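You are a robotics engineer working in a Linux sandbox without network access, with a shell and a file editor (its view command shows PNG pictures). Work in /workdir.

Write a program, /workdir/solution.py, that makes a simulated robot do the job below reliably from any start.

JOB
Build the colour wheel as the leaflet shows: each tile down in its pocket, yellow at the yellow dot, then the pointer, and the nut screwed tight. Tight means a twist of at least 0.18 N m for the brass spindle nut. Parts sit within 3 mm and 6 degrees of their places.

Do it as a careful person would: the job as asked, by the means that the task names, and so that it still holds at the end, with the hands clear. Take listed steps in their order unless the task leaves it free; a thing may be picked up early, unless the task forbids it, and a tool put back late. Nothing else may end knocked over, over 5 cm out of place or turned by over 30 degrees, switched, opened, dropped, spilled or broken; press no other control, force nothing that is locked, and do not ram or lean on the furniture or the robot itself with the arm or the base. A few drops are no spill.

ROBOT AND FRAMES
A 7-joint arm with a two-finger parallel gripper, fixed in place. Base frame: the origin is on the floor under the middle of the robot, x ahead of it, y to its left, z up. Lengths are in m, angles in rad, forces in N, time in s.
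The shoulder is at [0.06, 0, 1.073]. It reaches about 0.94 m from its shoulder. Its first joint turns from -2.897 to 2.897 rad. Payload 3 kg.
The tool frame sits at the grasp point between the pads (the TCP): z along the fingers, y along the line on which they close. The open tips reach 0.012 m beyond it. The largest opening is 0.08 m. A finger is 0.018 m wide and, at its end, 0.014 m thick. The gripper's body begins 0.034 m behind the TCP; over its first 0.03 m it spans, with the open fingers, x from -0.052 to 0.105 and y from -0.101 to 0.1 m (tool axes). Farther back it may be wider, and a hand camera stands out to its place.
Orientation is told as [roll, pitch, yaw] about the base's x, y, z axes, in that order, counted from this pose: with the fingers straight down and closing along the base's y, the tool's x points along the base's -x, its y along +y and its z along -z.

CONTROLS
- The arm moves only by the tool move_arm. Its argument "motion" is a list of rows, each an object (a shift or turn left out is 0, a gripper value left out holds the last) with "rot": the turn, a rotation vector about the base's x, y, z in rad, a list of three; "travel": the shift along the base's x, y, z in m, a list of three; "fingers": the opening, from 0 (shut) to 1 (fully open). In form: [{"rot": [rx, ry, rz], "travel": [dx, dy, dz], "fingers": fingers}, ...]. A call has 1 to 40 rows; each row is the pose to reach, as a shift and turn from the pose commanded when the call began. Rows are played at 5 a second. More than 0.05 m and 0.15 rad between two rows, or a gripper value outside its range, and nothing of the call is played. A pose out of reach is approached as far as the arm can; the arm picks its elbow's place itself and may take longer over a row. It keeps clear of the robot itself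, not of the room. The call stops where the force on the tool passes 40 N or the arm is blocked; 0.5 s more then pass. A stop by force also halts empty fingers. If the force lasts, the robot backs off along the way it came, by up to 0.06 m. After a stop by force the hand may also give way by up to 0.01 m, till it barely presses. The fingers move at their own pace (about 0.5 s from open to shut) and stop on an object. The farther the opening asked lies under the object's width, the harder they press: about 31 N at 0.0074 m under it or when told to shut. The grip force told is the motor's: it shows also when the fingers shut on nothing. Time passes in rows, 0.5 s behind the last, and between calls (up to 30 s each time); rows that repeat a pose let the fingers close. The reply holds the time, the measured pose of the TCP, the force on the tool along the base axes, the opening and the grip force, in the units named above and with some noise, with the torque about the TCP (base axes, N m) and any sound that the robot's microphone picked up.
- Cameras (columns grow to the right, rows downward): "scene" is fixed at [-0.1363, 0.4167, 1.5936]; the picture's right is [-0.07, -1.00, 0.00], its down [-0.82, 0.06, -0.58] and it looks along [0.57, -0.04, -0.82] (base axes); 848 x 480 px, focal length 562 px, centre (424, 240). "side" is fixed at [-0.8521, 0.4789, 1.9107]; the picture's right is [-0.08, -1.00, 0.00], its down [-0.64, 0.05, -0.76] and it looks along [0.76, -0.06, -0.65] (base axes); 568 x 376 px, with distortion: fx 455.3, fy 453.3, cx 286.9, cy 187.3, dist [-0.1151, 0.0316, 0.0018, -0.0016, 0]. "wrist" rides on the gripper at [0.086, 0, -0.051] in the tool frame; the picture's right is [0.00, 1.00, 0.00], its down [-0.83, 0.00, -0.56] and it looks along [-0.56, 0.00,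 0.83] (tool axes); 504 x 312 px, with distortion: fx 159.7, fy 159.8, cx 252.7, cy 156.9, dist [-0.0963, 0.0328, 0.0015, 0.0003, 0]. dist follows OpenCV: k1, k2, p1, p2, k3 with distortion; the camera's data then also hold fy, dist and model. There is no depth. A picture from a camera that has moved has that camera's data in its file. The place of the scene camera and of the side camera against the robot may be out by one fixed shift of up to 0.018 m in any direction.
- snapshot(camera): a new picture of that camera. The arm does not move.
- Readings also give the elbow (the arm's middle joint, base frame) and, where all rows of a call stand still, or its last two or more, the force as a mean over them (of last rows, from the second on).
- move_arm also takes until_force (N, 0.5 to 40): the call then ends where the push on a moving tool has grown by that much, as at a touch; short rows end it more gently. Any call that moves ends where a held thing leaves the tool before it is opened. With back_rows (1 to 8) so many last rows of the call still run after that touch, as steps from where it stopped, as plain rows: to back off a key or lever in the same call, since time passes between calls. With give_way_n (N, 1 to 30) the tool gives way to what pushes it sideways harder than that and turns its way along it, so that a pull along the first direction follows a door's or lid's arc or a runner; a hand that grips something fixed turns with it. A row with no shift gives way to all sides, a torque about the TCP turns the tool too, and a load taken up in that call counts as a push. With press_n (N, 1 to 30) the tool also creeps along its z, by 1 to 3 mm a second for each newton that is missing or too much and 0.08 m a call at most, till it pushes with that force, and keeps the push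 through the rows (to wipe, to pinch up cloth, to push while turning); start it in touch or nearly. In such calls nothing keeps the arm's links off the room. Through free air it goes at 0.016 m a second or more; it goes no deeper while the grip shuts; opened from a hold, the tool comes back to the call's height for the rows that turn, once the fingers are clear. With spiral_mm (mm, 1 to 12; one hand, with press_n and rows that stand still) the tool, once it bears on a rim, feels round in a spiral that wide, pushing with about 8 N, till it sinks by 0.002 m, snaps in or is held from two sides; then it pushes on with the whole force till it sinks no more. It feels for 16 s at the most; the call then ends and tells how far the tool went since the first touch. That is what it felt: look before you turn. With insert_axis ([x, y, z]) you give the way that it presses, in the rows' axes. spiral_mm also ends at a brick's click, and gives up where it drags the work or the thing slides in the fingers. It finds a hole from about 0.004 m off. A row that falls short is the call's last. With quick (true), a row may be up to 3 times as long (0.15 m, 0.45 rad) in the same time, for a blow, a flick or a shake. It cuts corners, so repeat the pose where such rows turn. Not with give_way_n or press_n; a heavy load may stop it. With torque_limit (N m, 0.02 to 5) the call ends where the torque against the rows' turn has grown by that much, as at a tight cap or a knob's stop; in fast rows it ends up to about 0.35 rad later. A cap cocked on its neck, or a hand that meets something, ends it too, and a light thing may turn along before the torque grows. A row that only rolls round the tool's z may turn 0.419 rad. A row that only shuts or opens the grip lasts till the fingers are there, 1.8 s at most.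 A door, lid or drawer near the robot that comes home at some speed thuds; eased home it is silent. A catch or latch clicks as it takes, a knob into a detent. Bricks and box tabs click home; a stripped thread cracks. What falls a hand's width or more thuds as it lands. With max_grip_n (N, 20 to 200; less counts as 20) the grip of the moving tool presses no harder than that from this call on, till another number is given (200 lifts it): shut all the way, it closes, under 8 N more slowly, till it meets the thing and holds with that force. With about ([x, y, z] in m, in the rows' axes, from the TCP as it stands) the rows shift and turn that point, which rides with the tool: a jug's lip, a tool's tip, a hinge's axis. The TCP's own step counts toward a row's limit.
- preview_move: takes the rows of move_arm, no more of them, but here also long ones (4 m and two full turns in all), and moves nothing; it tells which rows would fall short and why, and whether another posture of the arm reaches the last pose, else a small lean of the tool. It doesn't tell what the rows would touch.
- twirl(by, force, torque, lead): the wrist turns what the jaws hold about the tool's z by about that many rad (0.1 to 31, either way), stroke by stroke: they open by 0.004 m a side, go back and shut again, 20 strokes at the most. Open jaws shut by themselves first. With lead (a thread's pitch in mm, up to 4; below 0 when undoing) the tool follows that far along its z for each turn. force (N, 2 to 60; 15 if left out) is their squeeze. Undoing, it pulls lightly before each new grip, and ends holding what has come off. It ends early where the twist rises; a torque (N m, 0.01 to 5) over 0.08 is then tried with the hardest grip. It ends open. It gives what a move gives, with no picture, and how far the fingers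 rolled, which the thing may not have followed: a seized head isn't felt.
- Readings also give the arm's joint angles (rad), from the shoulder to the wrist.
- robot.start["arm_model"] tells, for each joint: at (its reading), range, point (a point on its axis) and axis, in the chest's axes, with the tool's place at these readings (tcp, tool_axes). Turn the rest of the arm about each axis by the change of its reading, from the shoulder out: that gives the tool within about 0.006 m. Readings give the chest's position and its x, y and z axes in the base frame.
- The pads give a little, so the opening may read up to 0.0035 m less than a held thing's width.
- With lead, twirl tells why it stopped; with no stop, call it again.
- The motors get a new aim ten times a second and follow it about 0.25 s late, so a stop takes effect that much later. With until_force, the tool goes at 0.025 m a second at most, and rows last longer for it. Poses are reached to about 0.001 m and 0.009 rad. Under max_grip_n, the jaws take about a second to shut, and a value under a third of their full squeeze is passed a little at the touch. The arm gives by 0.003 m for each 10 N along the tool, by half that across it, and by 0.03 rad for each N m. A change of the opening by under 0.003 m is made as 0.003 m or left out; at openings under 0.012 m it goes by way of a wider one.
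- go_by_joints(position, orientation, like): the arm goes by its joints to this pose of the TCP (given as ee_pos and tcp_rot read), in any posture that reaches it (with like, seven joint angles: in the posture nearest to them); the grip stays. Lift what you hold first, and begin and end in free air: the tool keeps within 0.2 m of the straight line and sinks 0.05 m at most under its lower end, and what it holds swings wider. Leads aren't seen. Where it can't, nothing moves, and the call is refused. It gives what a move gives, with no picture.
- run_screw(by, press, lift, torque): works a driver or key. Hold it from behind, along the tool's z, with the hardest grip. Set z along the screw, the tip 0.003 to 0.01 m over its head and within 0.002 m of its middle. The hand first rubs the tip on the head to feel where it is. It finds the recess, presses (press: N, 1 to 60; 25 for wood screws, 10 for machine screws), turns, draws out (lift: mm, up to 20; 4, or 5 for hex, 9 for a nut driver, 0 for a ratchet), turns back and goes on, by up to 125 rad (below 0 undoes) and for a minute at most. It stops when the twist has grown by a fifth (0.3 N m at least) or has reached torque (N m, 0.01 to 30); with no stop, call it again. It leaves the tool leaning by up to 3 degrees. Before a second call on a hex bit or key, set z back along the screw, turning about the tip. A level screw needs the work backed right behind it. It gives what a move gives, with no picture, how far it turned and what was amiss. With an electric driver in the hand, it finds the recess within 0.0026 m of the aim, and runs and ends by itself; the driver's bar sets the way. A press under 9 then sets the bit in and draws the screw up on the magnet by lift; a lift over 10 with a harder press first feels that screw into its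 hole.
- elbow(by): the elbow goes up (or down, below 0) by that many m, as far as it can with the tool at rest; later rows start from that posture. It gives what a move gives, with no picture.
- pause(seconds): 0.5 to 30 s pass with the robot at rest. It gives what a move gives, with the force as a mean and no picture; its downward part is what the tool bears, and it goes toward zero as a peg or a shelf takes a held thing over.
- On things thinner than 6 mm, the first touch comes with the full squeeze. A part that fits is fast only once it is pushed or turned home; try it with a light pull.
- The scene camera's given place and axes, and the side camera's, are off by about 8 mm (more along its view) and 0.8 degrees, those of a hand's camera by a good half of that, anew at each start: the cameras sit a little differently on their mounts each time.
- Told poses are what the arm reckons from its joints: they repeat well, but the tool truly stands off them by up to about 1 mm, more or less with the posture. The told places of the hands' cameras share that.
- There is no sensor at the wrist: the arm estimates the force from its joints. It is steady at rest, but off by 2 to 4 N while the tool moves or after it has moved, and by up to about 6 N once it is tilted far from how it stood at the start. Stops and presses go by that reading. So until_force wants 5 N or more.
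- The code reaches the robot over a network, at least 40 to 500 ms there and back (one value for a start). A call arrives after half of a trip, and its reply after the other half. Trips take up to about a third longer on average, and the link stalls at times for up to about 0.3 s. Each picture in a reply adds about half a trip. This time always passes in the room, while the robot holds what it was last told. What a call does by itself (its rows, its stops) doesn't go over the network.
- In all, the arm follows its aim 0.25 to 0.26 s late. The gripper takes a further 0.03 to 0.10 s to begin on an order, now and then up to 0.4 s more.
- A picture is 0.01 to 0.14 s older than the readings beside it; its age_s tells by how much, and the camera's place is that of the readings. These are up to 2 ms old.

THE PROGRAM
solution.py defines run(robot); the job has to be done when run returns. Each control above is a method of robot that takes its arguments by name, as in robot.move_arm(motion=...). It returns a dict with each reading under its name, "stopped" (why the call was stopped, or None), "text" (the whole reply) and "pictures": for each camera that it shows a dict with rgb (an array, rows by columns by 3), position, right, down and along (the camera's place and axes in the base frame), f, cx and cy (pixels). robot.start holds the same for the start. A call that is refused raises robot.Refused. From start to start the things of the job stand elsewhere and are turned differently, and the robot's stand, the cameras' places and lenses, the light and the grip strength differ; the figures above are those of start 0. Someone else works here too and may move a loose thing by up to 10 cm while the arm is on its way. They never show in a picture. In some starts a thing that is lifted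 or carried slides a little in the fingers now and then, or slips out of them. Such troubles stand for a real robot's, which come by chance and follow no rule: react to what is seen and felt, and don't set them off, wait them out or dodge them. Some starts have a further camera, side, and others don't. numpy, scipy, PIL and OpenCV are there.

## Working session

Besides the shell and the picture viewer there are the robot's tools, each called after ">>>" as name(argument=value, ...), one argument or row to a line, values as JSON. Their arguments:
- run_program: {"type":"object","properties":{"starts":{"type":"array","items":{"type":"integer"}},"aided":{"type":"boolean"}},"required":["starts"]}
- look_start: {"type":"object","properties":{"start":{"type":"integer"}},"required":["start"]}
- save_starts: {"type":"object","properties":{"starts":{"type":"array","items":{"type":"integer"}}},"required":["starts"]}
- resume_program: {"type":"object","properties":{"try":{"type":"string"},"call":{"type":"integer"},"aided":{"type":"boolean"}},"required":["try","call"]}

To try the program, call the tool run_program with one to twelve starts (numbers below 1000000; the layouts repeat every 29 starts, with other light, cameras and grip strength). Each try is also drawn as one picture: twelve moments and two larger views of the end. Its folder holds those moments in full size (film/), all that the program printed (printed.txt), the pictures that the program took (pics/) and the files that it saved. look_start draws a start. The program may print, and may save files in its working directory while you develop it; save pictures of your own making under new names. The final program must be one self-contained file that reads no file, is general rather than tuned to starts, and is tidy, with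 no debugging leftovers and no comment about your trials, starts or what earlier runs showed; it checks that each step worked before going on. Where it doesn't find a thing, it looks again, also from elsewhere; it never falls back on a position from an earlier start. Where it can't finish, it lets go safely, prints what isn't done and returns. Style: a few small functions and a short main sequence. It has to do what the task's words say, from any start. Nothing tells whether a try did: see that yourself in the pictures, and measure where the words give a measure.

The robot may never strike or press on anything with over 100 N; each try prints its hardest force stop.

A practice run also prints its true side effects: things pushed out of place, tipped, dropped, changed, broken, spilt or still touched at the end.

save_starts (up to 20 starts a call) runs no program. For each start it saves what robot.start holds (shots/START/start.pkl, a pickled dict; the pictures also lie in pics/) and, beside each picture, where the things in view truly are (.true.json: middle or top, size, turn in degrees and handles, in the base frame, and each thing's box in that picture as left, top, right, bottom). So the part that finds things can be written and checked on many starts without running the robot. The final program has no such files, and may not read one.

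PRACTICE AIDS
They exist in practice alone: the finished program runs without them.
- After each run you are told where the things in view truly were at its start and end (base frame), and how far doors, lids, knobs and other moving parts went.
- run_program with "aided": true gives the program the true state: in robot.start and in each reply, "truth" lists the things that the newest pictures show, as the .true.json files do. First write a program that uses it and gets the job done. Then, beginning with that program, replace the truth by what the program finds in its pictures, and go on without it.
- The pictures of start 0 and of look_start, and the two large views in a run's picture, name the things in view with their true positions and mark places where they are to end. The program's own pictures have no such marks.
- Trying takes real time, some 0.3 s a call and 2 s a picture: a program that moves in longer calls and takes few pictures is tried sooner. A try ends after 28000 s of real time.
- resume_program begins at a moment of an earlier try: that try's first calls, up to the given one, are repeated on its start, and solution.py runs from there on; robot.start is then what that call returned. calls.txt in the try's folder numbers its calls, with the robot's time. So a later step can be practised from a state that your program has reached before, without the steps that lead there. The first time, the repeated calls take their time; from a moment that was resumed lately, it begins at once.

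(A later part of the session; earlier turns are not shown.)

```bash
cd /workdir; cat src/d_bench.py
```

```text
# ---------------------------------------------------------------- the bench, and finding things on it

SURVEY_HEIGHT = 0.34
PIN_HEIGHT = 0.1
BERTH = 6 * MM  # the room that the hand leaves to things that are not of the kit
LYING = [3 * MM, 3 * MM, 0, 0, 0, 0.1]  # the slack of a thing that lies flat at a known height
TRAY_SLACK, MOUNT_SLACK = [0.01, 0.01, 0.01, 0, 0, 0.05], [5 * MM] * 3 + [0.01] * 3
ANYHOW = [4 * MM, 4 * MM, 6 * MM, 0.12, 0.12, 0.12]
SPINDLE = np.array([[x, y, z] for x, y in polygon(4 * MM, 8) for z in np.linspace(SPINDLE_SHOULDER, SPINDLE_TOP, 4)])
TRAY_BODY = Shape("tray", [Prism(polygon(TRAY_RADIUS), 0, TRAY_TOP - 1 * MM), *tray_shape([]).solids], None, None)


class Bench:
    """What is known of the bench: the tray, the parts, and whatever else stands there."""

    def __init__(self):
        self.parts, self.tray, self.height = parts_list(), None, BENCH_HEIGHT
        self.others = np.zeros((0, 3))  # points on things that are not of the kit
        self.pins = np.zeros((0, 3))  # where low things could carry pins that are too thin to be seen
        self.area = np.zeros((0, 2))  # places that are known to be on the bench
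        self.held = self.grip = None  # the part in the hand, and its pose in the tool frame
        self.grip_is_sure = False
        self.jaws_middle = 0.0  # where the hand camera sees it, along the tool's y

    def under(self, pose):
        return frame(*pose[:2, 3], self.height)

    def lies_flat(self, part):
        return abs(part.pose[2, 3] - self.height) < 0.1 * MM and tilt(part.pose) < 0.1 * DEG

    def tray_model(self):
        return tray_shape([(p.shape.kind, heading(p.seat)) for p in self.parts
                           if p.shape.kind in POCKETS and not p.seated])

    def seat(self, part):
        part.pose, part.lost, part.seated = self.tray @ part.seat, False, True

    def move_tray(self, pose):
        self.tray = pose
        for part in self.parts:
            if part.seated:
                part.pose = pose @ part.seat

    def loose(self):
        return [p for p in self.parts if not p.seated and p is not self.held]

    def lying(self, but=None):
        return [p for p in self.parts if p.pose is not None and p not in (but, self.held)]

    def blockers(self, near, but=None):
        """The shapes and poses of the parts that may hide things near a pose."""
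        return [(p.shape, p.pose) for p in self.lying(but) if distance(p.pose, near) < 0.15]

    def obstacles(self, but=None, berth=BERTH):
        """Points to keep clear of, with the berth that each needs as a fourth column."""
        groups = [(self.others[self.others[:, 2] > self.height + LOW_THING], berth)]
        groups += [(apply(p.pose, p.shape.corners()), 1.5 * MM) for p in self.lying(but)]
        if but is not None and not self.lies_flat(but):  # the fingers may have to go down between other things
            near = self.blockers(but.pose, but) + [(self.tray_model(), self.tray)]
            edges = np.vstack([apply(pose, shape.edges[:, :3]) for shape, pose in near])
            groups += [(edges[np.linalg.norm(edges - but.pose[:3, 3], axis=1) < 75 * MM], 0.5 * MM)]
        if self.tray is not None:
            top = rim(polygon(TRAY_RADIUS, 60), TRAY_TOP, spacing=1)[:, :3]
            groups += [(apply(self.tray, top), 1.5 * MM), (apply(self.tray, SPINDLE), 4 * MM)]
        return np.vstack([np.c_[points, np.full(len(points), room)] for points, room in groups])


def survey(arm, bench, centre):
    """Takes two rows of pictures from high above the kit: one on the near side, one on the far side."""
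    angle, out, z = bearing(centre), radius(centre), bench.height + SURVEY_HEIGHT
    sweep, rows = np.linspace(0.39, -0.39, 7) / out, []
    for stances in ([polar_stance(angle + a, out - 0.09, z, 0.5, 0) for a in sweep],
                    [polar_stance(angle - 0.85 * a, out + 0.06, z, 0.75, np.pi) for a in sweep]):
        rows.append([])
        for stance in stances:
            travel(arm, bench, stance, 0)
            rows[-1].append(arm.look())
    return rows


def look_around(arm, bench, spot):
    """Pictures of a spot from three sides, from as near as the hand can safely get."""
    obstacles, angle, views = bench.obstacles(), bearing(spot), []
    for wind in sorted((-1.2, 0.9, 3.0), key=lambda w: abs(angle + w - arm.aim[5])):
        for back, height in itertools.product(np.arange(0.01, 0.2, 0.02), (0.14, 0.17, 0.2)):
            stance = polar_stance(angle, radius(spot) - back, bench.height + height, 0, wind)
            if reachable(stance) and leeway(stance, obstacles, MAX_OPENING).min() > 12 * MM:
                travel(arm, bench, stance, MAX_OPENING)
                views.append(arm.look())
                break
    if not views:
        raise Trouble("the hand camera cannot be brought to look there")
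    return views


def sight_tray(robot, bench, attempt):
    """Roughly where the tray is, as a fixed camera sees it."""
    cameras = [name for name in ("scene", "side") if name in robot.start["pictures"]]
    camera = cameras[attempt % len(cameras)]
    view = View(robot.snapshot(camera=camera)["pictures"][camera])
    pose, score = match(bench.tray_model(), [view], frame(0.3, 0, bench.height), 0.7, 3 * MM, step=10 * DEG)[0]
    if score < 0.3 or not 0.3 < radius(pose[:, 3]) < 0.8:
        raise Trouble(f"the {camera} camera does not show the tray")
    return pose


def calibrate(shape, pose, near_views, high_views):
    """Fits the tray and the hand camera's mount together, and corrects the views. Returns the pose and the mount."""
    views, best = near_views + high_views, (0, None, None)
    for guess in sorted(itertools.product(np.arange(-2, 3) * 7 * MM, repeat=3), key=np.linalg.norm):
        for view in near_views:
            view.remount(frame(*guess))
        fitted, agreement = fit(shape, pose, near_views, TRAY_SLACK, (8, 6, 4, 3, 2), mount_slack=MOUNT_SLACK)
        best = max(best, (agreement, fitted, views[0].mount), key=lambda trial: trial[0])
        if agreement > 0.93:
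            break
    if best[0] < 0.75:
        raise Trouble("the tray could not be measured")
    for view in views:
        view.remount(best[2])
    return fit(shape, best[1], views, TRAY_SLACK, mount_slack=MOUNT_SLACK)[0], views[0].mount


def measure_tray(arm, bench, rough, high_views):
    """Measures the tray from four sides, and turns its x axis to the yellow dot. Returns the new pictures."""
    shape = bench.tray_model()
    pose = match(shape, high_views, bench.under(rough), 0.1, step=3 * DEG)[0][0]
    angle, out, views = bearing(pose[:, 3]), radius(pose[:, 3]), []
    arm.go(polar_stance(angle, out - 0.05, arm.aim[2], 0.45, np.pi))
    for short, height, pitch, wind in ((0.05, 0.19, 0.45, np.pi), (0.03, 0.16, 0, 1.5),
                                       (0.02, 0.16, 0.4, 0), (0.03, 0.16, 0, -1.5)):
        arm.go(polar_stance(angle, out - short, bench.height + height, pitch, wind))
        views.append(arm.look())
    pose, arm.mount = calibrate(shape, pose, views, high_views)
    dot = rim(polygon(6 * MM, 12), POCKET_FLOOR)[:, :3] + [33 * MM, 0, 0]
    hues = np.array([colour_at(views, shape, pose @ frame(yaw=k * 120 * DEG), dot)[0] for k in range(3)])
    wanted = [COLOURS[colour][0] for colour in ("yellow", "blue", "red")]
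    errors = [abs(wrap(np.roll(hues, -k) - wanted, 360)).max() for k in range(3)]
    if min(errors) > 35:
        raise Trouble("the tray's dots could not be read")
    bench.tray, bench.height = pose @ frame(yaw=np.argmin(errors) * 120 * DEG), pose[2, 3]
    return views


def track_tray(bench, views, in_hand=()):
    """Measures the tray again, since it is loose."""
    shape, start = bench.tray_model(), bench.tray
    for _ in range(2):
        pose, agreement = fit(shape, start, views, [2 * MM, 2 * MM, 1 * MM, 0, 0, 0.01],
                              blockers=[*bench.blockers(start), *in_hand])
        if agreement > 0.6:
            return bench.move_tray(pose)
        found = match(shape, views, bench.under(bench.tray), 0.12, step=3 * DEG)[0][0]
        start = bench.under(found) @ frame(yaw=heading(start) + wrap(heading(found) - heading(start), 120 * DEG))
    raise Trouble("the tray is not to be seen where it was")


def colour_error(part, colour):
    """How far a colour is from a part's; over 1 it is not that part's."""
    hue, saturation, value = colour
    if part.hue is None:
        return (saturation * value / 0.25) ** 2
    return (wrap(hue - part.hue, 360) / 20) ** 2 + (saturation < 0.15)


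@dataclass
class Sighting:
    kind: str
    pose: np.ndarray
    quality: float
    colour: np.ndarray


def sightings(bench, shape, views, near, half, count):
    """The likely places of a shape that lies flat on the bench."""
    found = []
    for pose, score in match(shape, views, bench.under(near), half, count=count):
        if score > 0.25 and distance(pose, bench.tray) > TRAY_RADIUS:
            pose, agreement = fit(shape, pose, views, LYING, blockers=[(TRAY_BODY, bench.tray)])
            if agreement > 0.62:
                found.append(Sighting(shape.kind, pose, score * agreement, body_colour(views, shape, pose)))
    return found


def mismatch(part, seen):
    """How badly a sighting suits a part; at 1 it is not that part."""
    if seen.kind != part.shape.kind or not part.lost and distance(seen.pose, part.pose) > 15 * MM:
        return 1
    return min(1, colour_error(part, seen.colour) + 0.3 * part.lost + 0.5 * (1 - seen.quality))


def identify(bench, sets_of_views, near, half, least_quality=0.25):
    """Looks for the lost parts on a square of the bench, and notes where they lie."""
    parts, found = bench.loose(), []
    for _, (first, *rest) in itertools.groupby(parts, lambda p: p.shape.kind):
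        for views in sets_of_views:
            found += sightings(bench, first.shape, views, near, half, len(rest) + 7)
    found = [s for s in found if s.quality > least_quality
             and all(s.quality >= other.quality or distance(s.pose, other.pose) > 25 * MM for other in found)]
    costs = np.array([[mismatch(part, seen) for seen in found] for part in parts]).reshape(len(parts), -1)
    for i, j in zip(*linear_sum_assignment(costs)):
        if costs[i, j] < 1 and parts[i].lost:
            parts[i].pose, parts[i].lost = found[j].pose, False


def can_rest(bench, shape, pose):
    """Whether a pose is free of the bench and of the tray's bottom."""
    corners = apply(pose, shape.corners())
    over_tray = np.linalg.norm(corners[:, :2] - bench.tray[:2, 3], axis=1) < TRAY_RADIUS - 4 * MM
    return (corners[:, 2] > bench.height + over_tray * POCKET_FLOOR - 3 * MM).all()


def likeness(bench, part, view):
    """How much each pixel looks like a part, from 0 to 1. Known parts of a like colour count as undecided."""
    hue, saturation, _ = cv2.split(cv2.cvtColor(view.rgb.astype(np.float32) / 255, cv2.COLOR_RGB2HSV))
    palest = 0.35 if abs(part.hue - WOOD_HUE) < 20 else 0.15
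    alike = np.exp(-(wrap(hue - part.hue, 360) / 14) ** 2) * np.clip((saturation - palest) / 0.2, 0, 1)
    for other in bench.lying(part):
        if other.hue and abs(wrap(other.hue - part.hue, 360)) < 25:
            alike[cv2.dilate(silhouette(view, other.shape, other.pose), None) > 0] *= 0.45
    return np.where(view.shows(np.dstack(np.indices(alike.shape)[::-1])), alike, 0.4)


def colour_spots(views, images, centre, count=3):
    """The places near a pose at which the views agree best on the likeness in their images."""
    grid = np.array([square_grid(centre, 0.18, 4 * MM, z) for z in np.arange(12, 70, 6) * MM])
    score = np.mean([[sample(image, view.project(level)) for level in grid] for view, image in zip(views, images)], 0)
    score = gaussian_filter(score ** 3, (0.5, 2.5, 2.5), mode="nearest")
    for _ in range(count):
        spot = grid.reshape(-1, 3)[score.argmax()]
        score[np.linalg.norm(grid[..., :2] - spot[:2], axis=-1) < 35 * MM] = 0
        yield spot


def guesses_by_colour(bench, part, views):
    """Lists of poses, turned any way, at which a part's silhouettes cover its colour and little else."""
    images, random = [likeness(bench, part, view) for view in views], np.random.default_rng(part.attempts)
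    gains, body = [np.float32(image - 0.4) for image in images], part.shape.solids[0]
    from_middle = frame(z=-(body.low + body.high) / 2)

    def cover(middle):
        masks = [silhouette(view, part.shape, middle @ from_middle) for view in views]
        return sum(cv2.mean(gain, mask)[0] * cv2.countNonZero(mask) for gain, mask in zip(gains, masks))

    def climb(middle, spreads):
        best = cover(middle), middle
        for spread in spreads:
            trial = best[1] @ frame(*random.normal(0, spread, 6) * [3 * MM, 3 * MM, 3 * MM, 0.15, 0.15, 0.15])
            best = max(best, (cover(trial), trial), key=lambda scored: scored[0])
        return best

    for spot in colour_spots(views, images, bench.under(part.pose)):
        middles = [frame(*spot, *turn) for turn in Rotation.random(600, random).as_euler("xyz")]
        for spreads, kept in (((), 60), ([1] * 25, 20), (np.linspace(0.8, 0.15, 90), 16)):
            ranked = sorted((climb(middle @ frame(roll=flip), spreads) for middle in middles for flip in (0, np.pi)),
                            key=lambda scored: -scored[0])[:kept]
            middles = [middle for _, middle in ranked]
        yield [middle @ from_middle for score, middle in ranked if score > 0.88 * ranked[0][0]]


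def guesses_by_edges(bench, part, views):
    """Lists of leaning poses near its last one at which a part's outline matches a picture."""
    leans = [(0, 0)] + [(lean * DEG, k * 2 * np.pi / count) for lean, count in ((13, 6), (26, 12)) for k in range(count)]
    planes = [bench.under(part.pose) @ frame(z=z, pitch=lean, yaw=way)
              for z in np.arange(-12, 90, 20) * MM for lean, way in leans]
    for view in views:
        found = [(score, pose) for plane in planes for pose, score in match(part.shape, [view], plane, 0.12, count=3)
                 if can_rest(bench, part.shape, frame(z=15 * MM) @ pose)
                 and colour_error(part, body_colour([view], part.shape, pose)) < 0.5]
        best = sorted(found, key=lambda scored: -scored[0])[:20]
        yield [fit(part.shape, pose, [view], ANYHOW, (4, 3, 2))[0] for _, pose in best]


def find_askew(bench, part, views):
    """Looks near its last place for a part that leans, is overturned or lies on other things. Returns its pose or None."""
    shape, blockers, best = part.shape, bench.blockers(part.pose, part) + [(TRAY_BODY, bench.tray)], (0.62, None)
    for guesses in (guesses_by_colour if part.hue else guesses_by_edges)(bench, part, views):
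        for guess in guesses:
            pose, agreement = fit(shape, guess, views, ANYHOW, (4 if part.hue else 8, 4, 3, 2, 1.5, 1.2), blockers)
            agreement += 0.03 * pose[2, 2]  # upside down, it has fewer edges that could disagree
            if (agreement > best[0] and can_rest(bench, shape, pose) and colour_error(part, body_colour(views, shape, pose)) < 0.5
                    and all(np.linalg.norm(other.pose[:3, 3] - pose[:3, 3]) > 8 * MM for other in bench.lying(part))):
                best = agreement, pose
        if best[0] > 0.7:
            break
    return best[1]


def possible_pins(bench, cell=6 * MM):
    """Points high over the broad, low things that are not of the kit."""
    tall = bench.others[bench.others[:, 2] > bench.height + LOW_THING, :2]
    places = np.unique((bench.others[:, :2] / cell).round(), axis=0) * cell
    places = places[cKDTree(tall).query(places)[0] > 40 * MM]
    places = places[cKDTree(places).query_ball_point(places, 20 * MM, return_length=True) > 17]
    return np.c_[places, np.full(len(places), bench.height + PIN_HEIGHT)]


def take_stock(bench, rows, more_views=()):
    """Notes from a survey where the loose parts lie and what else stands in the arm's way."""
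    identify(bench, [[*rows[0], *rows[1], *more_views]], bench.tray, 0.6)
    if any(part.lost for part in bench.loose()):  # it may be hidden from most sides
        identify(bench, [pair for row in rows for pair in zip(row, row[1:])], bench.tray, 0.6, least_quality=0.6)
    places = np.array([p.pose[:2, 3] for p in bench.lying()] + list(bench.tray[:2, 3] + polygon(TRAY_RADIUS - 20 * MM, 36)))
    bench.area = np.r_[bench.area, places]
    points = standing_things(rows, bench.height)
    of_the_kit = (cKDTree(places).query(points[:, :2])[0] < 45 * MM) & (points[:, 2] < bench.height + LOW_THING)
    of_the_kit |= np.linalg.norm(points[:, :2] - bench.tray[:2, 3], axis=1) < TRAY_RADIUS
    bench.others = np.r_[bench.others, shell(points[~of_the_kit], bench.height)]
    bench.pins = possible_pins(bench)


def explore(arm, bench):
    """Finds the tray, the parts, and what else stands on the bench."""
    for attempt in range(4):
        try:
            rough = sight_tray(arm.robot, bench, attempt)
            rows = survey(arm, bench, rough[:, 3])
            return take_stock(bench, rows, measure_tray(arm, bench, rough, rows[0] + rows[1]))
        except Trouble as trouble:
            print(f"{trouble}; looking again")
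    raise Trouble("the tray was not found")
```

```bash
cd /workdir; cat src/b_vision.py; cat src/z_debug.py src/y_inject.py; cat sm.sh lg.sh dl.sh
```

```text
# ---------------------------------------------------------------- pictures

GAMMA = 2.2  # edges are located in linear light, where blur does not shift them
LOW_THING = 45 * MM  # the hand's body passes over things that are lower than this


class View:
    """One picture with its camera. `mount` corrects the told pose of that camera."""

    def __init__(self, picture, mount=np.eye(4), tool=None, opening=0.0):
        self.rgb, self.tool = picture["rgb"], tool
        self.focus = np.array([picture["f"], picture.get("fy", picture["f"])])
        self.centre = np.array([picture["cx"], picture["cy"]])
        self.lens = np.asarray(picture.get("dist", np.zeros(5)), float)
        self.told = np.eye(4)
        axes = np.c_[picture["right"], picture["down"], picture["along"]]
        self.told[:3, :3], self.told[:3, 3] = Rotation.from_matrix(axes).as_matrix(), picture["position"]
        self.remount(mount)
        self.smooth = cv2.GaussianBlur(cv2.cvtColor(self.rgb.astype(np.float32), cv2.COLOR_RGB2YCrCb), (0, 0), 0.5)
        self.light = cv2.GaussianBlur((self.rgb.astype(np.float32) / 255) ** GAMMA, (0, 0), 0.5)
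        self.opening = opening

    def remount(self, mount):
        self.mount, self.pose = mount, self.told @ mount
        self.eye = self.pose[:3, 3]
        self.unblocked = None

    def project(self, points):
        local = (points - self.eye) @ self.pose[:3, :3]
        depth = np.maximum(local[..., 2], 1e-4)
        x, y = np.clip(local[..., 0] / depth, -2.5, 2.5), np.clip(local[..., 1] / depth, -2.5, 2.5)
        k1, k2, p1, p2, k3 = self.lens
        r2 = x * x + y * y
        gain = 1 + r2 * (k1 + r2 * (k2 + r2 * k3))
        return self.centre + self.focus * np.stack([x * gain + 2 * p1 * x * y + p2 * (r2 + 2 * x * x),
                                                    y * gain + 2 * p2 * x * y + p1 * (r2 + 2 * y * y)], -1)

    def shows(self, pixels):
        """Which pixels lie in the picture and beside the fingers."""
        if self.unblocked is None:
            self.unblocked = np.pad(np.ones(np.subtract(self.rgb.shape[:2], 8), np.uint8), 4)
            for piece in [] if self.tool is None else finger_pieces(self.opening):
                hull = cv2.convexHull(self.project(apply(self.tool, piece)).round().astype(np.int32))
                cv2.fillConvexPoly(self.unblocked, hull, 0)
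            self.unblocked = cv2.erode(self.unblocked, np.ones((5, 5), np.uint8))
        index = np.clip(pixels.round().astype(int), 0, np.array(self.rgb.shape[1::-1]) - 1)
        return self.unblocked[index[..., 1], index[..., 0]] > 0


def finger_pieces(opening):
    """The corners of convex pieces that cover the hand, in the tool frame."""
    cuts = [(12, 9, 0, 14), (-8, 9, 0, 16), (-26, 11, 5, 27), (-40, 11, 0, 28)]  # z, half x, inner and outer y
    yield np.array(list(itertools.product((-24, 24), (-102, 102), (-33, -50)))) * MM
    for side, pair in itertools.product((-1, 1), zip(cuts, cuts[1:])):
        yield np.array([[x * MM, side * (opening / 2 + y * MM), z * MM]
                        for z, half, inner, outer in pair for x in (-half, half) for y in (inner, outer)])


def sample(image, pixels, method=cv2.INTER_LINEAR):
    pixels = pixels.astype(np.float32)
    return cv2.remap(image, pixels[..., 0], pixels[..., 1], method, borderMode=cv2.BORDER_REPLICATE)


def in_sight(view, shape, pose, points, blockers=()):
    """Which of a thing's points are hidden neither by itself, the fingers nor the blockers."""
    world = apply(pose, points)
    clear = view.shows(view.project(world))
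    for solid in shape.solids:
        clear &= ~solid.hides(points, apply(inverse(pose), view.eye))
    for other, other_pose in blockers:
        local = inverse(other_pose)
        for solid in other.solids:
            clear &= ~solid.hides(apply(local, world), apply(local, view.eye), 0.8 * MM)
    return clear


def find_edges(view, shape, pose, reach, blockers):
    """For the visible edge samples: their points, image normals, the picture's edges and their weights."""
    edges = shape.edges[in_sight(view, shape, pose, shape.edges[:, :3], blockers)]
    points, faces, rise, wall = edges[:, :3], edges[:, 3:6], edges[:, 6], edges[:, 7] > 0
    pixels = view.project(apply(pose, points))
    along = unit(view.project(apply(pose, points + 0.1 * MM * np.cross(UP, faces))) - pixels)
    normals = np.c_[-along[:, 1], along[:, 0]]
    width = ((view.project(apply(pose, points + rise[:, None] * UP)) - pixels) * normals).sum(1)
    facing = ((apply(inverse(pose), view.eye) - points) * faces).sum(1) > 0
    thin = facing & (abs(width) < np.where(wall, 2.5, 3))
    keep = np.where(wall, facing & ~thin, ~(thin & (rise < 0)))
    if not keep.any():
        return points[keep], normals[keep], pixels[keep], width[keep]
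    # The two edges of a thin dark side blur into one, which lies nearer to the one with more contrast.
    beyond = np.c_[width + 2 * np.sign(width), -2 * np.sign(width)]
    top, ground = sample(view.light, pixels[:, None] + beyond[..., None] * normals[:, None]).transpose(1, 0, 2)
    share = np.clip((top * (top - ground)).sum(1) / (((top - ground) ** 2).sum(1) + 1e-4), 0, 1)
    points = points + np.outer(thin * share * rise, UP)
    points, along, normals, width, wall = (a[keep] for a in (points, along, normals, width, wall))
    pixels = view.project(apply(pose, points))
    steps = np.arange(-reach - 1, reach + 1.01, 0.25)
    across = pixels[:, None] + steps[:, None] * normals[:, None]
    profile = sum(sample(view.light, across + k * along[:, None], cv2.INTER_CUBIC) for k in (-0.8, 0, 0.8)) / 3
    gain = 255 / GAMMA * (abs(profile.mean(1, keepdims=True)) + 0.005) ** (1 / GAMMA - 1)
    slope, steps = gain * (profile[:, 4:] - profile[:, :-4]), steps[3:-3]
    strength = np.where(wall[:, None], -slope.mean(2) * np.sign(width)[:, None], np.sqrt((slope ** 2).mean(2)))
    before, middle, after = strength[:, :-2], strength[:, 1:-1], strength[:, 2:]
    score = ((middle >= before) & (middle > after)) * middle * np.exp(-0.5 * (steps / reach) ** 2)
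    best = np.arange(len(points)), score.argmax(1)
    bend = np.minimum(before[best] - 2 * middle[best] + after[best], -1e-6)
    offset = steps[best[1]] + np.clip(0.125 * (before[best] - after[best]) / bend, -0.25, 0.25)
    return points, normals, pixels + offset[:, None] * normals, np.clip((score[best] - 2.5) / 6, 0, 1)


def fit(shape, pose, views, slack, reaches=(3, 2, 1.5, 1.2), blockers=(), pivot=None, mount_slack=None):
    """Moves a shape till its edges lie on the pictures' edges. Returns the pose and the share that agrees.

    `slack` is how far the pose may plausibly be off, as x, y, z, roll, pitch, yaw in its own frame
    or in that of `pivot`. With `mount_slack`, the camera's mount is fitted too and the views are corrected.
    """
    pivot = pose if pivot is None else pivot
    local, mount = inverse(pivot) @ pose, views[0].mount
    slack = np.r_[slack, np.zeros(6) if mount_slack is None else mount_slack]
    free, change = np.flatnonzero(slack), np.zeros(12)

    def misses(trial):
        moved = pivot @ frame(*trial[:6]) @ local
        if mount_slack is not None:
            remounted = mount @ frame(*trial[6:])
            for view in views:
                view.remount(remounted)
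        return np.concatenate([((view.project(apply(moved, points)) - edge) * normals).sum(1)
                               for view, (points, normals, edge, _) in zip(views, seen)])

    for reach in reaches:
        seen = [find_edges(view, shape, pivot @ frame(*change[:6]) @ local, reach, blockers) for view in views]
        found = np.concatenate([s[3] for s in seen])
        if np.count_nonzero(found) < 12:
            return pose, 0.0
        slopes = np.array([misses(change + 1e-5 * np.eye(12)[i]) for i in free]).T
        miss, step = misses(change), np.zeros(len(free))
        slopes = (slopes - miss[:, None]) / 1e-5
        for scale in reach * np.array([1, 0.6, 0.4, 0.3, 0.25, 0.25]):
            weights = found / (1 + ((miss + slopes @ step) / scale) ** 2) / (2 * scale) ** 2
            step = -np.linalg.solve((slopes.T * weights) @ slopes + np.diag(slack[free] ** -2.0),
                                    (slopes.T * weights) @ miss + change[free] / slack[free] ** 2)
        change[free] += step
        miss = misses(change)
    return pivot @ frame(*change[:6]) @ local, np.average((found > 0) & (abs(miss) < 0.6), weights=1 + found)


def refit(shape, pose, views, slack, **options):
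    """Fits a shape that should be at a pose, and prefers the nearest edges unless farther ones agree better."""
    near, far = (fit(shape, pose, views, slack, reaches, **options) for reaches in ((2, 1.5, 1.2), (5, 3, 2, 1.5, 1.2)))
    return far if far[1] > near[1] + 0.05 else near


def square_grid(plane, half, cell, z=0.0):
    """Points on a square round a frame's z axis; rows run along its y and columns along its x."""
    x, y = np.meshgrid(*[np.arange(-half, half + cell / 2, cell)] * 2)
    return apply(plane, np.dstack([x, y, np.full_like(x, z)]))


def edge_directions(views, grid):
    """The pictures' edges as they would lie on the grid, each as a vector at twice its angle."""
    total, weight = 0, 1e-6
    for view in views:
        pixels = view.project(grid)
        image = cv2.GaussianBlur(sample(view.smooth, pixels), (0, 0), 0.7)
        slope = cv2.Sobel(image, -1, 1, 0) + 1j * cv2.Sobel(image, -1, 0, 1)
        doubled = (slope ** 2).sum(2)
        sight = view.eye - grid
        worth = view.shows(pixels) * (sight[..., 2] / (sight ** 2).sum(2)) ** 3
        total, weight = total + worth * doubled / (abs(doubled) + 30 ** 2), weight + worth
    return total / weight


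def match(shape, views, plane, half, cell=2 * MM, count=1, step=7.5 * DEG):
    """The `count` poses at which a shape standing on a plane best matches the edges, with their scores."""
    size = int(np.hypot(*shape.key[:, :2].T).max() / cell) + 2
    field = edge_directions(views, square_grid(plane, half + size * cell, cell, shape.key[0, 2]))
    parts = [np.ascontiguousarray(p, np.float32) for p in (field.real, field.imag)]
    best = best_yaw = 0
    for yaw in np.arange(0, 2 * np.pi / shape.symmetry - 1e-6, step):
        cells = (turned(shape.key[:, :2], yaw) / cell).round().astype(int) + size
        kernel = np.zeros((2 * size + 1, 2 * size + 1), complex)
        np.add.at(kernel, (cells[:, 1], cells[:, 0]), ((shape.key[:, 3] + 1j * shape.key[:, 4]) * np.exp(1j * yaw)) ** 2)
        score = (cv2.filter2D(parts[0], -1, kernel.real) + cv2.filter2D(parts[1], -1, kernel.imag)) / len(cells)
        best_yaw, best = np.where(score > best, yaw, best_yaw), np.maximum(score, best)
    best, best_yaw, found = best[size:-size, size:-size].copy(), best_yaw[size:-size, size:-size], []
    for _ in range(count):
        row, column = map(int, np.unravel_index(best.argmax(), best.shape))
        found.append((plane @ frame(column * cell - half, row * cell - half, yaw=best_yaw[row, column]), best[row, column]))
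        cv2.circle(best, (column, row), int(22 * MM / cell), 0, -1)
    return found


def colour_at(views, shape, pose, points):
    """Hue, saturation and value of some points of a thing, from the views with the least glare."""
    colours = []
    for view in views:
        clear = points[in_sight(view, shape, pose, points)]
        if len(clear) >= 4:
            colours.append(np.median(sample(view.rgb, view.project(apply(pose, clear))[None])[0], 0))
    if not colours:
        return np.zeros(3)
    colours.sort(key=lambda rgb: rgb.min() / (rgb.max() + 1))
    rgb = np.median(colours[:(len(colours) + 1) // 2], 0)
    return cv2.cvtColor(np.float32([[rgb / 255]]), cv2.COLOR_RGB2HSV)[0, 0].astype(float)


def body_colour(views, shape, pose):
    body = shape.solids[0]
    faces = [rim(inset(body.outline, 3 * MM), z)[:, :3] for z in (body.low, body.high)]
    return colour_at(views, shape, pose, np.vstack(faces))


def silhouette(view, shape, pose):
    """A mask of the pixels that a thing covers."""
    mask = np.zeros(view.rgb.shape[:2], np.uint8)
    for solid in shape.solids:
        hull = cv2.convexHull((16 * view.project(apply(pose, solid.corners))).astype(np.int32))
        cv2.fillConvexPoly(mask, hull, 1, shift=4)
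    return mask


def stereo(first, second, bench, cell=2.5 * MM):
    """Points that stand above the bench, from two pictures taken at one height."""
    base = second.eye - first.eye
    grid = square_grid(frame(*first.eye[:2], bench, yaw=np.arctan2(base[1], base[0])), 0.7, cell)
    pixels = [view.project(grid) for view in (first, second)]
    shown = [view.shows(p).astype(np.uint8) for view, p in zip((first, second), pixels)]
    left, right = [np.pad(sample(view.rgb, p) * s[..., None], ((0, 0), (128, 32), (0, 0)))
                   for view, p, s in zip((first, second), pixels, shown)]
    matcher = cv2.StereoSGBM_create(-32, 160, 5, P1=300, P2=2400, disp12MaxDiff=1, uniquenessRatio=15,
                                    speckleWindowSize=30, speckleRange=2, mode=cv2.STEREO_SGBM_MODE_HH)
    shift = matcher.compute(left, right)[:, 128:-32] / 16
    inner = [cv2.erode(s, np.ones((7, 7), np.uint8), borderValue=0) > 0 for s in shown]
    rows, columns = np.nonzero(inner[0] & (shift > 1))
    shift = shift[rows, columns]
    share = (shift * cell / (np.linalg.norm(base) + shift * cell))[:, None]
    points = grid[rows, columns] * (1 - share) + first.eye * share
    return points[inner[1][rows, np.maximum(columns - shift.round().astype(int), 0)] & (points[:, 2] > bench + 20 * MM)]


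def standing_things(rows_of_views, bench):
    """The points above the bench on which several pairs of pictures agree."""
    clouds = [stereo(*pair, bench) for views in rows_of_views for pair in zip(views, views[1:])]
    points = np.vstack(clouds)
    votes = sum(np.isfinite(cKDTree(cloud).query(points, distance_upper_bound=5 * MM)[0]) for cloud in clouds)
    return points[votes >= np.where(points[:, 2] > bench + LOW_THING, 2, 3)]


def shell(points, bench, cell=6 * MM):
    """Points on the top and the sides of the solid that the given points and all below them form."""
    if not len(points):
        return points
    origin = np.r_[points[:, :2].min(0), bench]
    index = ((points - origin) / cell).round().astype(int)
    counts = np.zeros(index.max(0) + 1)
    np.add.at(counts, tuple(index.T), 1)
    clusters = label(counts >= 2, np.ones((3, 3, 3)))[0]
    counts *= (clusters > 0) & (np.bincount(clusters.ravel())[clusters] >= 80)  # small clusters are mismatches
    solid = np.cumsum(counts[..., ::-1], 2)[..., ::-1] >= 4
    return origin + cell * np.argwhere(solid & ~binary_erosion(solid) & (np.arange(solid.shape[2]) * cell > 20 * MM))


# ---- development instrumentation
import time as _time, pickle as _pickle, traceback as _tb
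_log = None
_state = {}
def note(text):
    global _log
    if _log is None: _log = open("log.txt", "w")
    print(text, file=_log, flush=True)
def show(pose):
    return f"{(pose[:3, 3] * 1000).round(1).tolist()} {np.degrees(Rotation.from_matrix(pose[:3, :3]).as_euler('xyz')).round(1).tolist()}"
def _wrap(name, after):
    f = globals()[name]
    def g(*a, **k):
        t = _time.process_time(); r = f(*a, **k); after(r, _time.process_time() - t, *a, **k); return r
    globals()[name] = g
_run = run
class _Spy:
    def __init__(self, robot): self._r, self.n = robot, 0
    def __getattr__(self, name):
        f = getattr(self._r, name)
        if not callable(f) or isinstance(f, type): return f
        def g(**k):
            self.n += 1; r = f(**k)
            extra = {a: b for a, b in r.items() if a not in ('stopped','text','time','ee_pos','tcp_rot','force','torque','width','finger_force','joint angles','elbow','chest position','chest axes','pictures','mean force','taken') and not a.startswith('joints allow')}
            if 'spiral_mm' in k: note(f"SPIRAL {r['stopped']}")
            if name == 'snapshot': note(f"#{self.n} snap {k['camera']}")
            else: note(f"#{self.n} {name} {len(k.get('motion', []))} {({a: b for a, b in k.items() if a != 'motion'}) or ''} t={r['time']} p={r['ee_pos']} r={r['tcp_rot']} F={r['force']} Tz={r['torque'][2]} w={r['width']} q={np.round(r['joint angles'], 2).tolist()} {'STOP ' + r['stopped'] if r['stopped'] else ''} {extra or ''}")
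            return r
        return g
def run(robot):
    t = _time.time(); spy = _Spy(robot); last = {}
    def fitted(r, dt, shape, pose, views, *a, **k):
        last['fit'] = r
        if len(views) < 5 and not last.get('quiet'): note(f"  fit {shape.kind} ag={r[1]:.2f} d={show(inverse(pose) @ r[0])}")
    _wrap("fit", fitted)
    _wrap("refit", lambda r, dt, *a, **k: last.update(fit=r))
    _wrap("direct_grasp", lambda r, dt, bench, part, pose: note(f"PLAN {part.name} {show(pose)} {r and (round(r.yaw / DEG), r.shift)} {dt:.1f}s"))
    _wrap("any_grasp", lambda r, dt, bench, part: note(f"FETCH {part.name} r={radius(part.pose[:, 3]):.3f} {r and (type(r).__name__, round(r.yaw / DEG), round(r.pitch / DEG), r.shift, round(r.play, 3), r.rise)} {dt:.1f}s"))
    _wrap("free_spot", lambda r, dt, *a: note(f"SPOT {show(r)} {dt:.1f}s"))
    def quiet(name):
        f = globals()[name]
        def g(*a, **k):
            last['quiet'] = True
            try: return f(*a, **k)
            finally: last['quiet'] = False
        globals()[name] = g
    quiet("sightings"); quiet("find_askew")
    _wrap("sightings", lambda r, dt, bench, shape, *a: r and note(f"  seen {shape.kind} {dt:.1f}s " + "; ".join(f"{(s.pose[:2, 3] * 1000).round().astype(int).tolist()} q={s.quality:.2f} h{s.colour[0]:.0f} s{s.colour[1]:.2f}" for s in r)))
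    _wrap("find_askew", lambda r, dt, bench, part, views: note(f"ASKEW {part.name} {None if r is None else show(inverse(bench.tray) @ r)} {dt:.0f}s"))
    _wrap("seen_home", lambda r, dt, bench, part, views: note(f"HOME? {part.name} {'Y' if r else 'N'} {last['fit'][1]:.2f} {show(inverse(bench.tray @ part.seat) @ last['fit'][0])}"))
    _grip = measure_grip
    def grip(arm, bench, view):
        before = bench.grip; _grip(arm, bench, view); note(f"GRIP {bench.held.name} {last['fit'][1]:.2f} {show(bench.grip @ inverse(before))}")
    globals()['measure_grip'] = grip
    _wrap("travel", lambda r, dt, *a: dt > 2 and note(f"SLOWROUTE {dt:.0f}s"))
    _wrap("twist", lambda r, dt, arm: note(f"NUT twist {r:.2f} z={arm.stance[2]:.4f}"))
    def saved(r, dt, arm, bench, *a):
        note(f"EXPLORED tray {show(bench.tray)} mount {show(arm.mount)} missing {[p.name for p in bench.parts if p.lost]} {dt:.1f}s")
        _pickle.dump((bench.tray, arm.mount, bench.others, {p.name: p.pose for p in bench.parts}), open("bench.pkl", "wb"))
    _wrap("explore", saved)
    _wrap("pick", lambda r, dt, arm, bench, part, grasp: note(f"PICKED {part.name} {np.degrees([grasp.yaw, grasp.pitch]).round().tolist()} {grasp.shift} w={arm.opening}"))
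    _init = Trouble.__init__
    def init(self, text): _init(self, text); note(f"TROUBLE {text}")
    Trouble.__init__ = init
    _advance, states = advance, {}
    def adv(arm, bench, part):
        _state['bench'] = bench
        states[spy.n] = dict(aim=arm.aim.copy(), mount=arm.mount, part=part.name, held=bench.held and bench.held.name,
                             bench={k: v for k, v in vars(bench).items() if k not in ('parts', 'held')},
                             parts={p.name: {k: (list(v) if k == 'tried' else v) for k, v in vars(p).items() if k != 'shape'} for p in bench.parts})
        _pickle.dump(states, open("states.pkl", "wb"))
        note(f"STATE {spy.n} {part.name} try {part.attempts}")
        _advance(arm, bench, part)
    globals()['advance'] = adv
    if 'RESUME' in globals():
        def restored(arm, bench):
            import base64; s = _pickle.loads(base64.b64decode(RESUME))
            arm.aim, arm.mount = s['aim'], s['mount']; vars(bench).update(s['bench'])
            bench.parts = [p for p in bench.parts if p.name in s['parts']]
            for p in bench.parts:
                vars(p).update(s['parts'][p.name]); p.attempts = min(p.attempts, 1)
                if p.name == s['held']: bench.held = p
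        globals()['explore'] = restored
    if 'inject' in globals(): inject(spy)
    try: _run(spy)
    finally: note(f"END real {_time.time() - t:.0f}s cpu {_time.process_time():.0f}s")


# ---- development: injected drops
DROP_P, DROP_R, DROP_KINDS, SKIP_AFTER = 0.6, 0.15, ("kite", "triangle", "ring", "pointer", "nut"), 7
def inject(spy):
    rng = np.random.default_rng(int(abs(spy.start['pictures']['scene']['position'][0]) * 1e6))
    _play, decided = Arm.play, set()
    def play(self, stances, opening=None, **options):
        b = _state.get('bench'); part = b and b.held
        if part and part.name not in decided and opening is None and not options and np.linalg.norm(stances[-1][:2] - self.aim[:2]) > 0.03:
            near = [i for i, s in enumerate(stances) if np.linalg.norm(s[:2] - b.tray[:2, 3]) < DROP_R]
            if near:
                decided.add(part.name)
                if part.shape.kind in DROP_KINDS and rng.random() < (1 if part.step > 3 else DROP_P):
                    k = int(rng.choice(near)); stances = stances[:k + 2]
                    rows, start, wide = [], frame(*self.aim), (self.opening + 0.007) / MAX_OPENING
                    for i, stance in enumerate(stances):
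                        turn = Rotation.from_matrix((frame(*stance) @ inverse(start))[:3, :3]).as_rotvec()
                        rows.append({"travel": (stance[:3] - self.aim[:3]).tolist(), "rot": turn.tolist()})
                        if i >= k: rows[-1]["fingers"] = wide
                    self.call("move_arm", motion=rows); self.aim = stances[-1].copy()
                    self.grip(0)
                    note(f"DROP {part.name} at {show(inverse(b.tray) @ self.tool @ b.grip)}")
                    _state['dropped'] = part, part.attempts
                    self.reading['stopped'] = "the held thing left the tool"
                    return self.reading['stopped']
        return _play(self, stances, opening, **options)
    Arm.play = play
    _adv = advance
    def adv(arm, bench, part):
        p, n = _state.get('dropped', (None, 0))
        if SKIP_AFTER and p is part and bench.held is None and part.attempts > n + SKIP_AFTER:
            note(f"GIVEUP {part.name}"); bench.parts.remove(part); return
        _adv(arm, bench, part)
    globals()['advance'] = adv
# usage: sm.sh run : one line per pick
grep -E "^(EXPLORED|TROUBLE|END|SPIRAL|HOME|GRIP|PICKED|ASKEW|NUT|SPOT|DRAG)" runs/$1/log.txt | sed -E 's/ tile//; s/stopped in row [0-9]+: //; s/; the commanded pose.*//; s/, / /g; s/^(GRIP|HOME\?|ASKEW) [a-z]+ (kite|triangle|ring)/\1/; s/it sank and bears again or is held from two sides/ok/; s/np.float64//g' | cut -c1-110 | awk '/^PICKED|^EXPL/{printf "\n"} {printf "%s | ", $0}' | cut -c1-${2:-420}
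# usage: lg.sh run from to : compact log
sed -n "/^#$2 /,/^#$3 /p" runs/$1/log.txt | sed -e 's/ q=\[[^]]*\]//' -e 's/np.float64//g' -e 's/move_arm/mv/' | cut -c1-${4:-190}
# drops digest
grep -E "^(DROP|TROUBLE|END|ASKEW|FETCH|GIVEUP|HOME\? .* N|SPOT)" runs/$1/log.txt | grep -v "left the tool" | sed -E 's/ tile//; s/stopped in row [0-9]+: //; s/; the commanded pose.*//; s/, / /g; s/np.float64//g; s/^(ASKEW|FETCH|HOME\?) [a-z]+ (kite|triangle|ring)/\1/; s/TROUBLE the [a-z]+ (kite|triangle|ring)/T/' | cut -c1-100 | awk '/^DROP/{printf "\n"} {printf "%s | ", $0}' | cut -c1-${2:-420}
```

```bash
cd /workdir; cat dev.py; cat ed.py; cat t45.py; cat cases.py; ls runs | tr '\n' ' '
```

```text
import glob, json, os, pickle, time, sys
from lib import *
from PIL import Image
MOUNT = np.eye(4); MOUNT[:3, :3] = Rotation.from_matrix(np.c_[[0, 1, 0], [-0.829, 0, -0.559], [-0.559, 0, 0.829]]).as_matrix(); MOUNT[:3, 3] = 0.086, 0, -0.051
def picture(path):
    d = json.load(open(path[:-4] + '.json')); d['rgb'] = np.array(Image.open(path).convert('RGB'))
    for k in ('position', 'right', 'down', 'along'): d[k] = np.array(d[k])
    return d
def view(path, mount=np.eye(4), opening=0.08):
    v = View(picture(path), mount)
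    if 'wrist' in path: v.tool = v.told @ inverse(MOUNT); v.opening = opening
    v.path = path
    return v
def wrist(run, **k): return [view(p, **k) for p in sorted(glob.glob(f'runs/{run}/pics/*_wrist.png'))]
def sheet(ims, cols, name='v/a.png', scale=1):
    h, w = ims[0].shape[:2]; rows = -(-len(ims) // cols); S = np.zeros((rows * h, cols * w, 3), np.uint8)
    for i, im in enumerate(ims): S[i // cols * h:(i // cols + 1) * h, i % cols * w:(i % cols + 1) * w] = im
    if scale != 1: S = cv2.resize(S, None, fx=scale, fy=scale, interpolation=cv2.INTER_AREA if scale < 1 else cv2.INTER_CUBIC)
    Image.fromarray(S).save(name)
def truth(start): 
    out = {}
    for f in glob.glob(f'shots/{start % 29}/pics/*.true.json'):
        for t in json.load(open(f))['things']: out[t['name']] = t
    return out
def overlay(v, shape, pose, blockers=(), half=55, up=5, reach=1.2, centre=None, dots=True):
    c = v.project(apply(pose, np.array([0, 0, 0.012]))) if centre is None else np.array(centre, float)
    M = np.array([[up, 0, up * (half - c[0])], [0, up, up * (half - c[1])]])
    im = cv2.warpAffine(v.rgb, M, (2 * half * up, 2 * half * up), flags=cv2.INTER_CUBIC)
    if dots:
        pts, normals, edge, found = find_edges(v, shape, pose, reach, blockers)
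        px = v.project(apply(pose, pts)); miss = ((px - edge) * normals).sum(1)
        for p, m, f in zip(px, miss, found):
            q = (M @ np.r_[p, 1]).round().astype(int)
            cv2.circle(im, tuple(map(int, q)), 2, (0, 255, 0) if f and abs(m) < 0.6 else (255, 0, 0) if f else (255, 255, 255), -1)
    return im
def run_state(run):
    tray, mount, others, poses = pickle.load(open(f'runs/{run}/bench.pkl', 'rb'))
    b = Bench(); b.tray = tray; b.others = others
    for p in b.parts: p.pose = poses[p.name]
    return b, mount
def call_view(run, n, mount, opening=None):
    import re
    snaps = []; w = 0
    for l in open(f'runs/{run}/log.txt'):
        if l[0] == '#' and ' w=' in l: w = float(re.search(r' w=([-\d.e]+)', l)[1])
        if l[0] == '#' and 'snap wrist' in l: snaps.append((int(l.split()[0][1:]), w))
    files = sorted(glob.glob(f'runs/{run}/pics/*_wrist.png'), key=lambda f: int(os.path.basename(f).split('_')[0]))[1:]
    i = [s[0] for s in snaps].index(n)
    return view(files[i], mount, snaps[i][1] if opening is None else opening)
def survey_views(run, mount):
    return [view(f, mount, 0) for f in sorted(glob.glob(f'runs/{run}/pics/*_wrist.png'), key=lambda f: int(os.path.basename(f).split('_')[0]))[1:19]]
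def plot_map(b, size=640):
    im=np.full((size,size,3),255,np.uint8); c=b.tray[:2,3]
    P=lambda p:(int(size/2-(p[1]-c[1])/1.3*size),int(size/2-(p[0]-c[0])/1.3*size))
    for p in b.others[np.argsort(b.others[:,2])]:
        h=p[2]-b.height; col=cv2.applyColorMap(np.uint8([[min(255,h/0.3*255)]]),cv2.COLORMAP_JET)[0,0][::-1]
        cv2.circle(im,P(p),1,tuple(int(x) for x in (col if h>LOW_THING else (190,190,190))),-1)
    cv2.circle(im,P(c),int(TRAY_RADIUS/1.3*size),(0,0,0),1); cv2.circle(im,P(SHOULDER),6,(0,0,0),-1)
    for p in b.parts:
        if p.pose is not None:
            o=apply(p.pose,np.c_[p.shape.solids[0].outline,np.zeros(len(p.shape.solids[0].outline))])
            col=cv2.cvtColor(np.uint8([[[(p.hue or 0)/2,255,220]]]),cv2.COLOR_HSV2RGB)[0,0]
            cv2.fillConvexPoly(im,np.int32([P(q) for q in o]),tuple(int(x) for x in col))
    return im
def records(run):
    b,m=run_state(run); out=[]
    for d in pickle.load(open(f'runs/{run}/data.pkl','rb')):
        t=d['told']; v=View(dict(rgb=d['rgb'],f=d['focus'][0],fy=d['focus'][1],cx=d['centre'][0],cy=d['centre'][1],dist=d['lens'],right=t[:3,0],down=t[:3,1],along=t[:3,2],position=t[:3,3]),m,d['tool'],d['opening'])
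        d['view']=v; d['p']=[p for p in b.parts if p.name==d['part']][0]; out.append(d)
    return b,m,out
def six(p): return np.r_[p[:3,3]*1000,np.degrees(Rotation.from_matrix(p[:3,:3]).as_euler('xyz'))]

def drops(run):
    b,m=run_state(run); out=[]
    for d in pickle.load(open(f'runs/{run}/drops.pkl','rb')):
        vs=[]
        for e in d['views']:
            t=e['told']; vs.append(View(dict(rgb=e['rgb'],f=e['focus'][0],fy=e['focus'][1],cx=e['centre'][0],cy=e['centre'][1],dist=e['lens'],right=t[:3,0],down=t[:3,1],along=t[:3,2],position=t[:3,3]),m,e['tool'],e['opening']))
        d['views']=vs; out.append(d)
    return out
A,B,C,D,P,F,Z=['/workdir/src/'+n+'.py' for n in ('a_geometry','b_vision','c_arm','d_bench','e_plan','f_work','z_debug')]
def sub(f,a,b):
    s=open(f).read(); assert a in s,(f,a); open(f,'w').write(s.replace(a,b,1))
def redef(f,name,text):
    """replace a top-level def"""
    import re
    s=open(f).read(); m=re.search(r'^def '+name+r'\(.*?(?=^\n\n\S|\Z)',s,re.S|re.M); assert m,name
    open(f,'w').write(s[:m.start()]+text.strip('\n')+'\n'+s[m.end():])
from dev import *
import lib
S=[]; _s=lib.sightings
def ss(*a): r=_s(*a); S.extend(r); return r
lib.sightings=ss
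for run in sys.argv[1:]:
    b,m=run_state(run); old={p.name:p.pose for p in b.parts}
    b2=Bench(); b2.tray=b.tray; b2.height=b.tray[2,3]; vs=survey_views(run,m); t=time.time()
    take_stock(b2,[vs[:7],vs[7:14]],vs[14:18])
    T=truth(int(run.split('start')[1]))
    print(run,f'{time.time()-t:.0f}s','missing',[p.name for p in b2.parts if p.lost],'off',[(p.name,round(np.linalg.norm(p.pose[:2,3]-T[p.name]['centre'][:2])*1000)) for p in b2.parts if p.name in T and p.pose is not None and np.linalg.norm(p.pose[:2,3]-T[p.name]['centre'][:2])>0.013])
    out=[]; print('   ',' '.join(f"{wrap(s.colour[0]-p.hue,360):.0f}:{s.quality:.2f}" if p.hue else f'{s.quality:.2f}' for p in b2.parts for s in S if s.pose is p.pose), '| false', ' '.join(f'{s.kind[0]}{s.quality:.2f}h{s.colour[0]:.0f}' for s in S if s.quality>0.3 and all(p.pose is None or distance(p.pose,s.pose)>0.025 for p in b2.parts))); S.clear()
    while p:=next_part(b2):
        g=direct_grasp(b2,p,p.pose)
        if g is None:
            t=time.time()
            try: g=any_grasp(b2,p); s=stance_of(p.pose@g.tool(p.shape)); out.append(f'{p.name[:11]} r={radius(p.pose[:,3]):.3f} pitch={g.pitch/DEG:.0f} wind={(s[5]-bearing(s))/DEG:.0f} sh={g.shift*1000:.0f} room={leeway(s,b2.obstacles(p),g.opening(p.shape)).min()*1000:.0f} reach={links(tool_pose(s))[2]*1000:.0f} {time.time()-t:.0f}s')
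            except Trouble as e: out.append(str(e))
        b2.seat(p)
    print('   ',' | '.join(out),flush=True)
from dev import *
def cases():
    """(label, bench, part, views)"""
    out=[]
    for run in ('021_start27','021_start28'):
        for d in drops(run):
            b,m=run_state(run); b.tray=d['tray']; b.height=b.tray[2,3]
            for p in b.parts: p.pose,p.lost,p.seated=d['poses'][p.name]
            part=[p for p in b.parts if p.name==d['part']][0]
            for p in b.parts:
                if p.lost and p is not part: p.pose=None
            out.append((run[-2:]+' '+' '.join(part.name.split()[:2]),b,part,d['views']))
    for run in ('020_start24','020_start25'):
        L=open(f'runs/{run}/log.txt').read().split('\n'); S=pickle.load(open(f'runs/{run}/states.pkl','rb'))
        for i,l in enumerate(L):
            if l.startswith('DROP'):
                n=[int(x.split()[1]) for x in L[i:] if x.startswith('STATE')][0]; s=S[n]
                b=Bench(); vars(b).update(s['bench']); b.parts=[p for p in b.parts if p.name in s['parts']]
                for p in b.parts: vars(p).update(s['parts'][p.name])
                part=[p for p in b.parts if p.name==s['part']][0]
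                ns=[int(x.split()[0][1:]) for x in L[i:] if 'snap wrist' in x][:3]
                out.append((run[-2:]+' '+' '.join(part.name.split()[:2]),b,part,[call_view(run,k,s['mount']) for k in ns]))
    return out
def wire(v,shape,pose,half=45,up=2,centre=None):
    c=v.project(apply(pose,np.array([0,0,0.012])) if centre is None else centre); M=np.array([[up,0,up*(half-c[0])],[0,up,up*(half-c[1])]])
    im=cv2.warpAffine(v.rgb,M,(2*half*up,2*half*up),flags=cv2.INTER_CUBIC)
    if centre is None:
        pts=shape.edges[:,:3]; pts=pts[in_sight(v,shape,pose,pts)]
        for p in v.project(apply(pose,pts)): cv2.circle(im,tuple(map(int,(M@np.r_[p,1]).round())),1,(255,255,255),-1)
    return im
003_start0 004_start0 005_start0 006_start0 007_start0 007_start26 008_start21 008_start22 009_start17 010_start17 011_start17 011_start22 012_start17 012_start22 013_start17 014_start17 015_start2 015_start3 015_start4 015_start5 015_start6 015_start8 016_start0 016_start2 016_start26 016_start3 016_start4 016_start6 016_start7 016_start8 017_start0 017_start1 017_start11 017_start26 017_start3 017_start9 018_start0 018_start10 018_start12 018_start13 018_start14 018_start15 018_start16 018_start5 019_start17 019_start18 019_start19 019_start20 019_start21 019_start22 019_start23 019_start45 020_start24 020_start25 021_start27 021_start28 
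```

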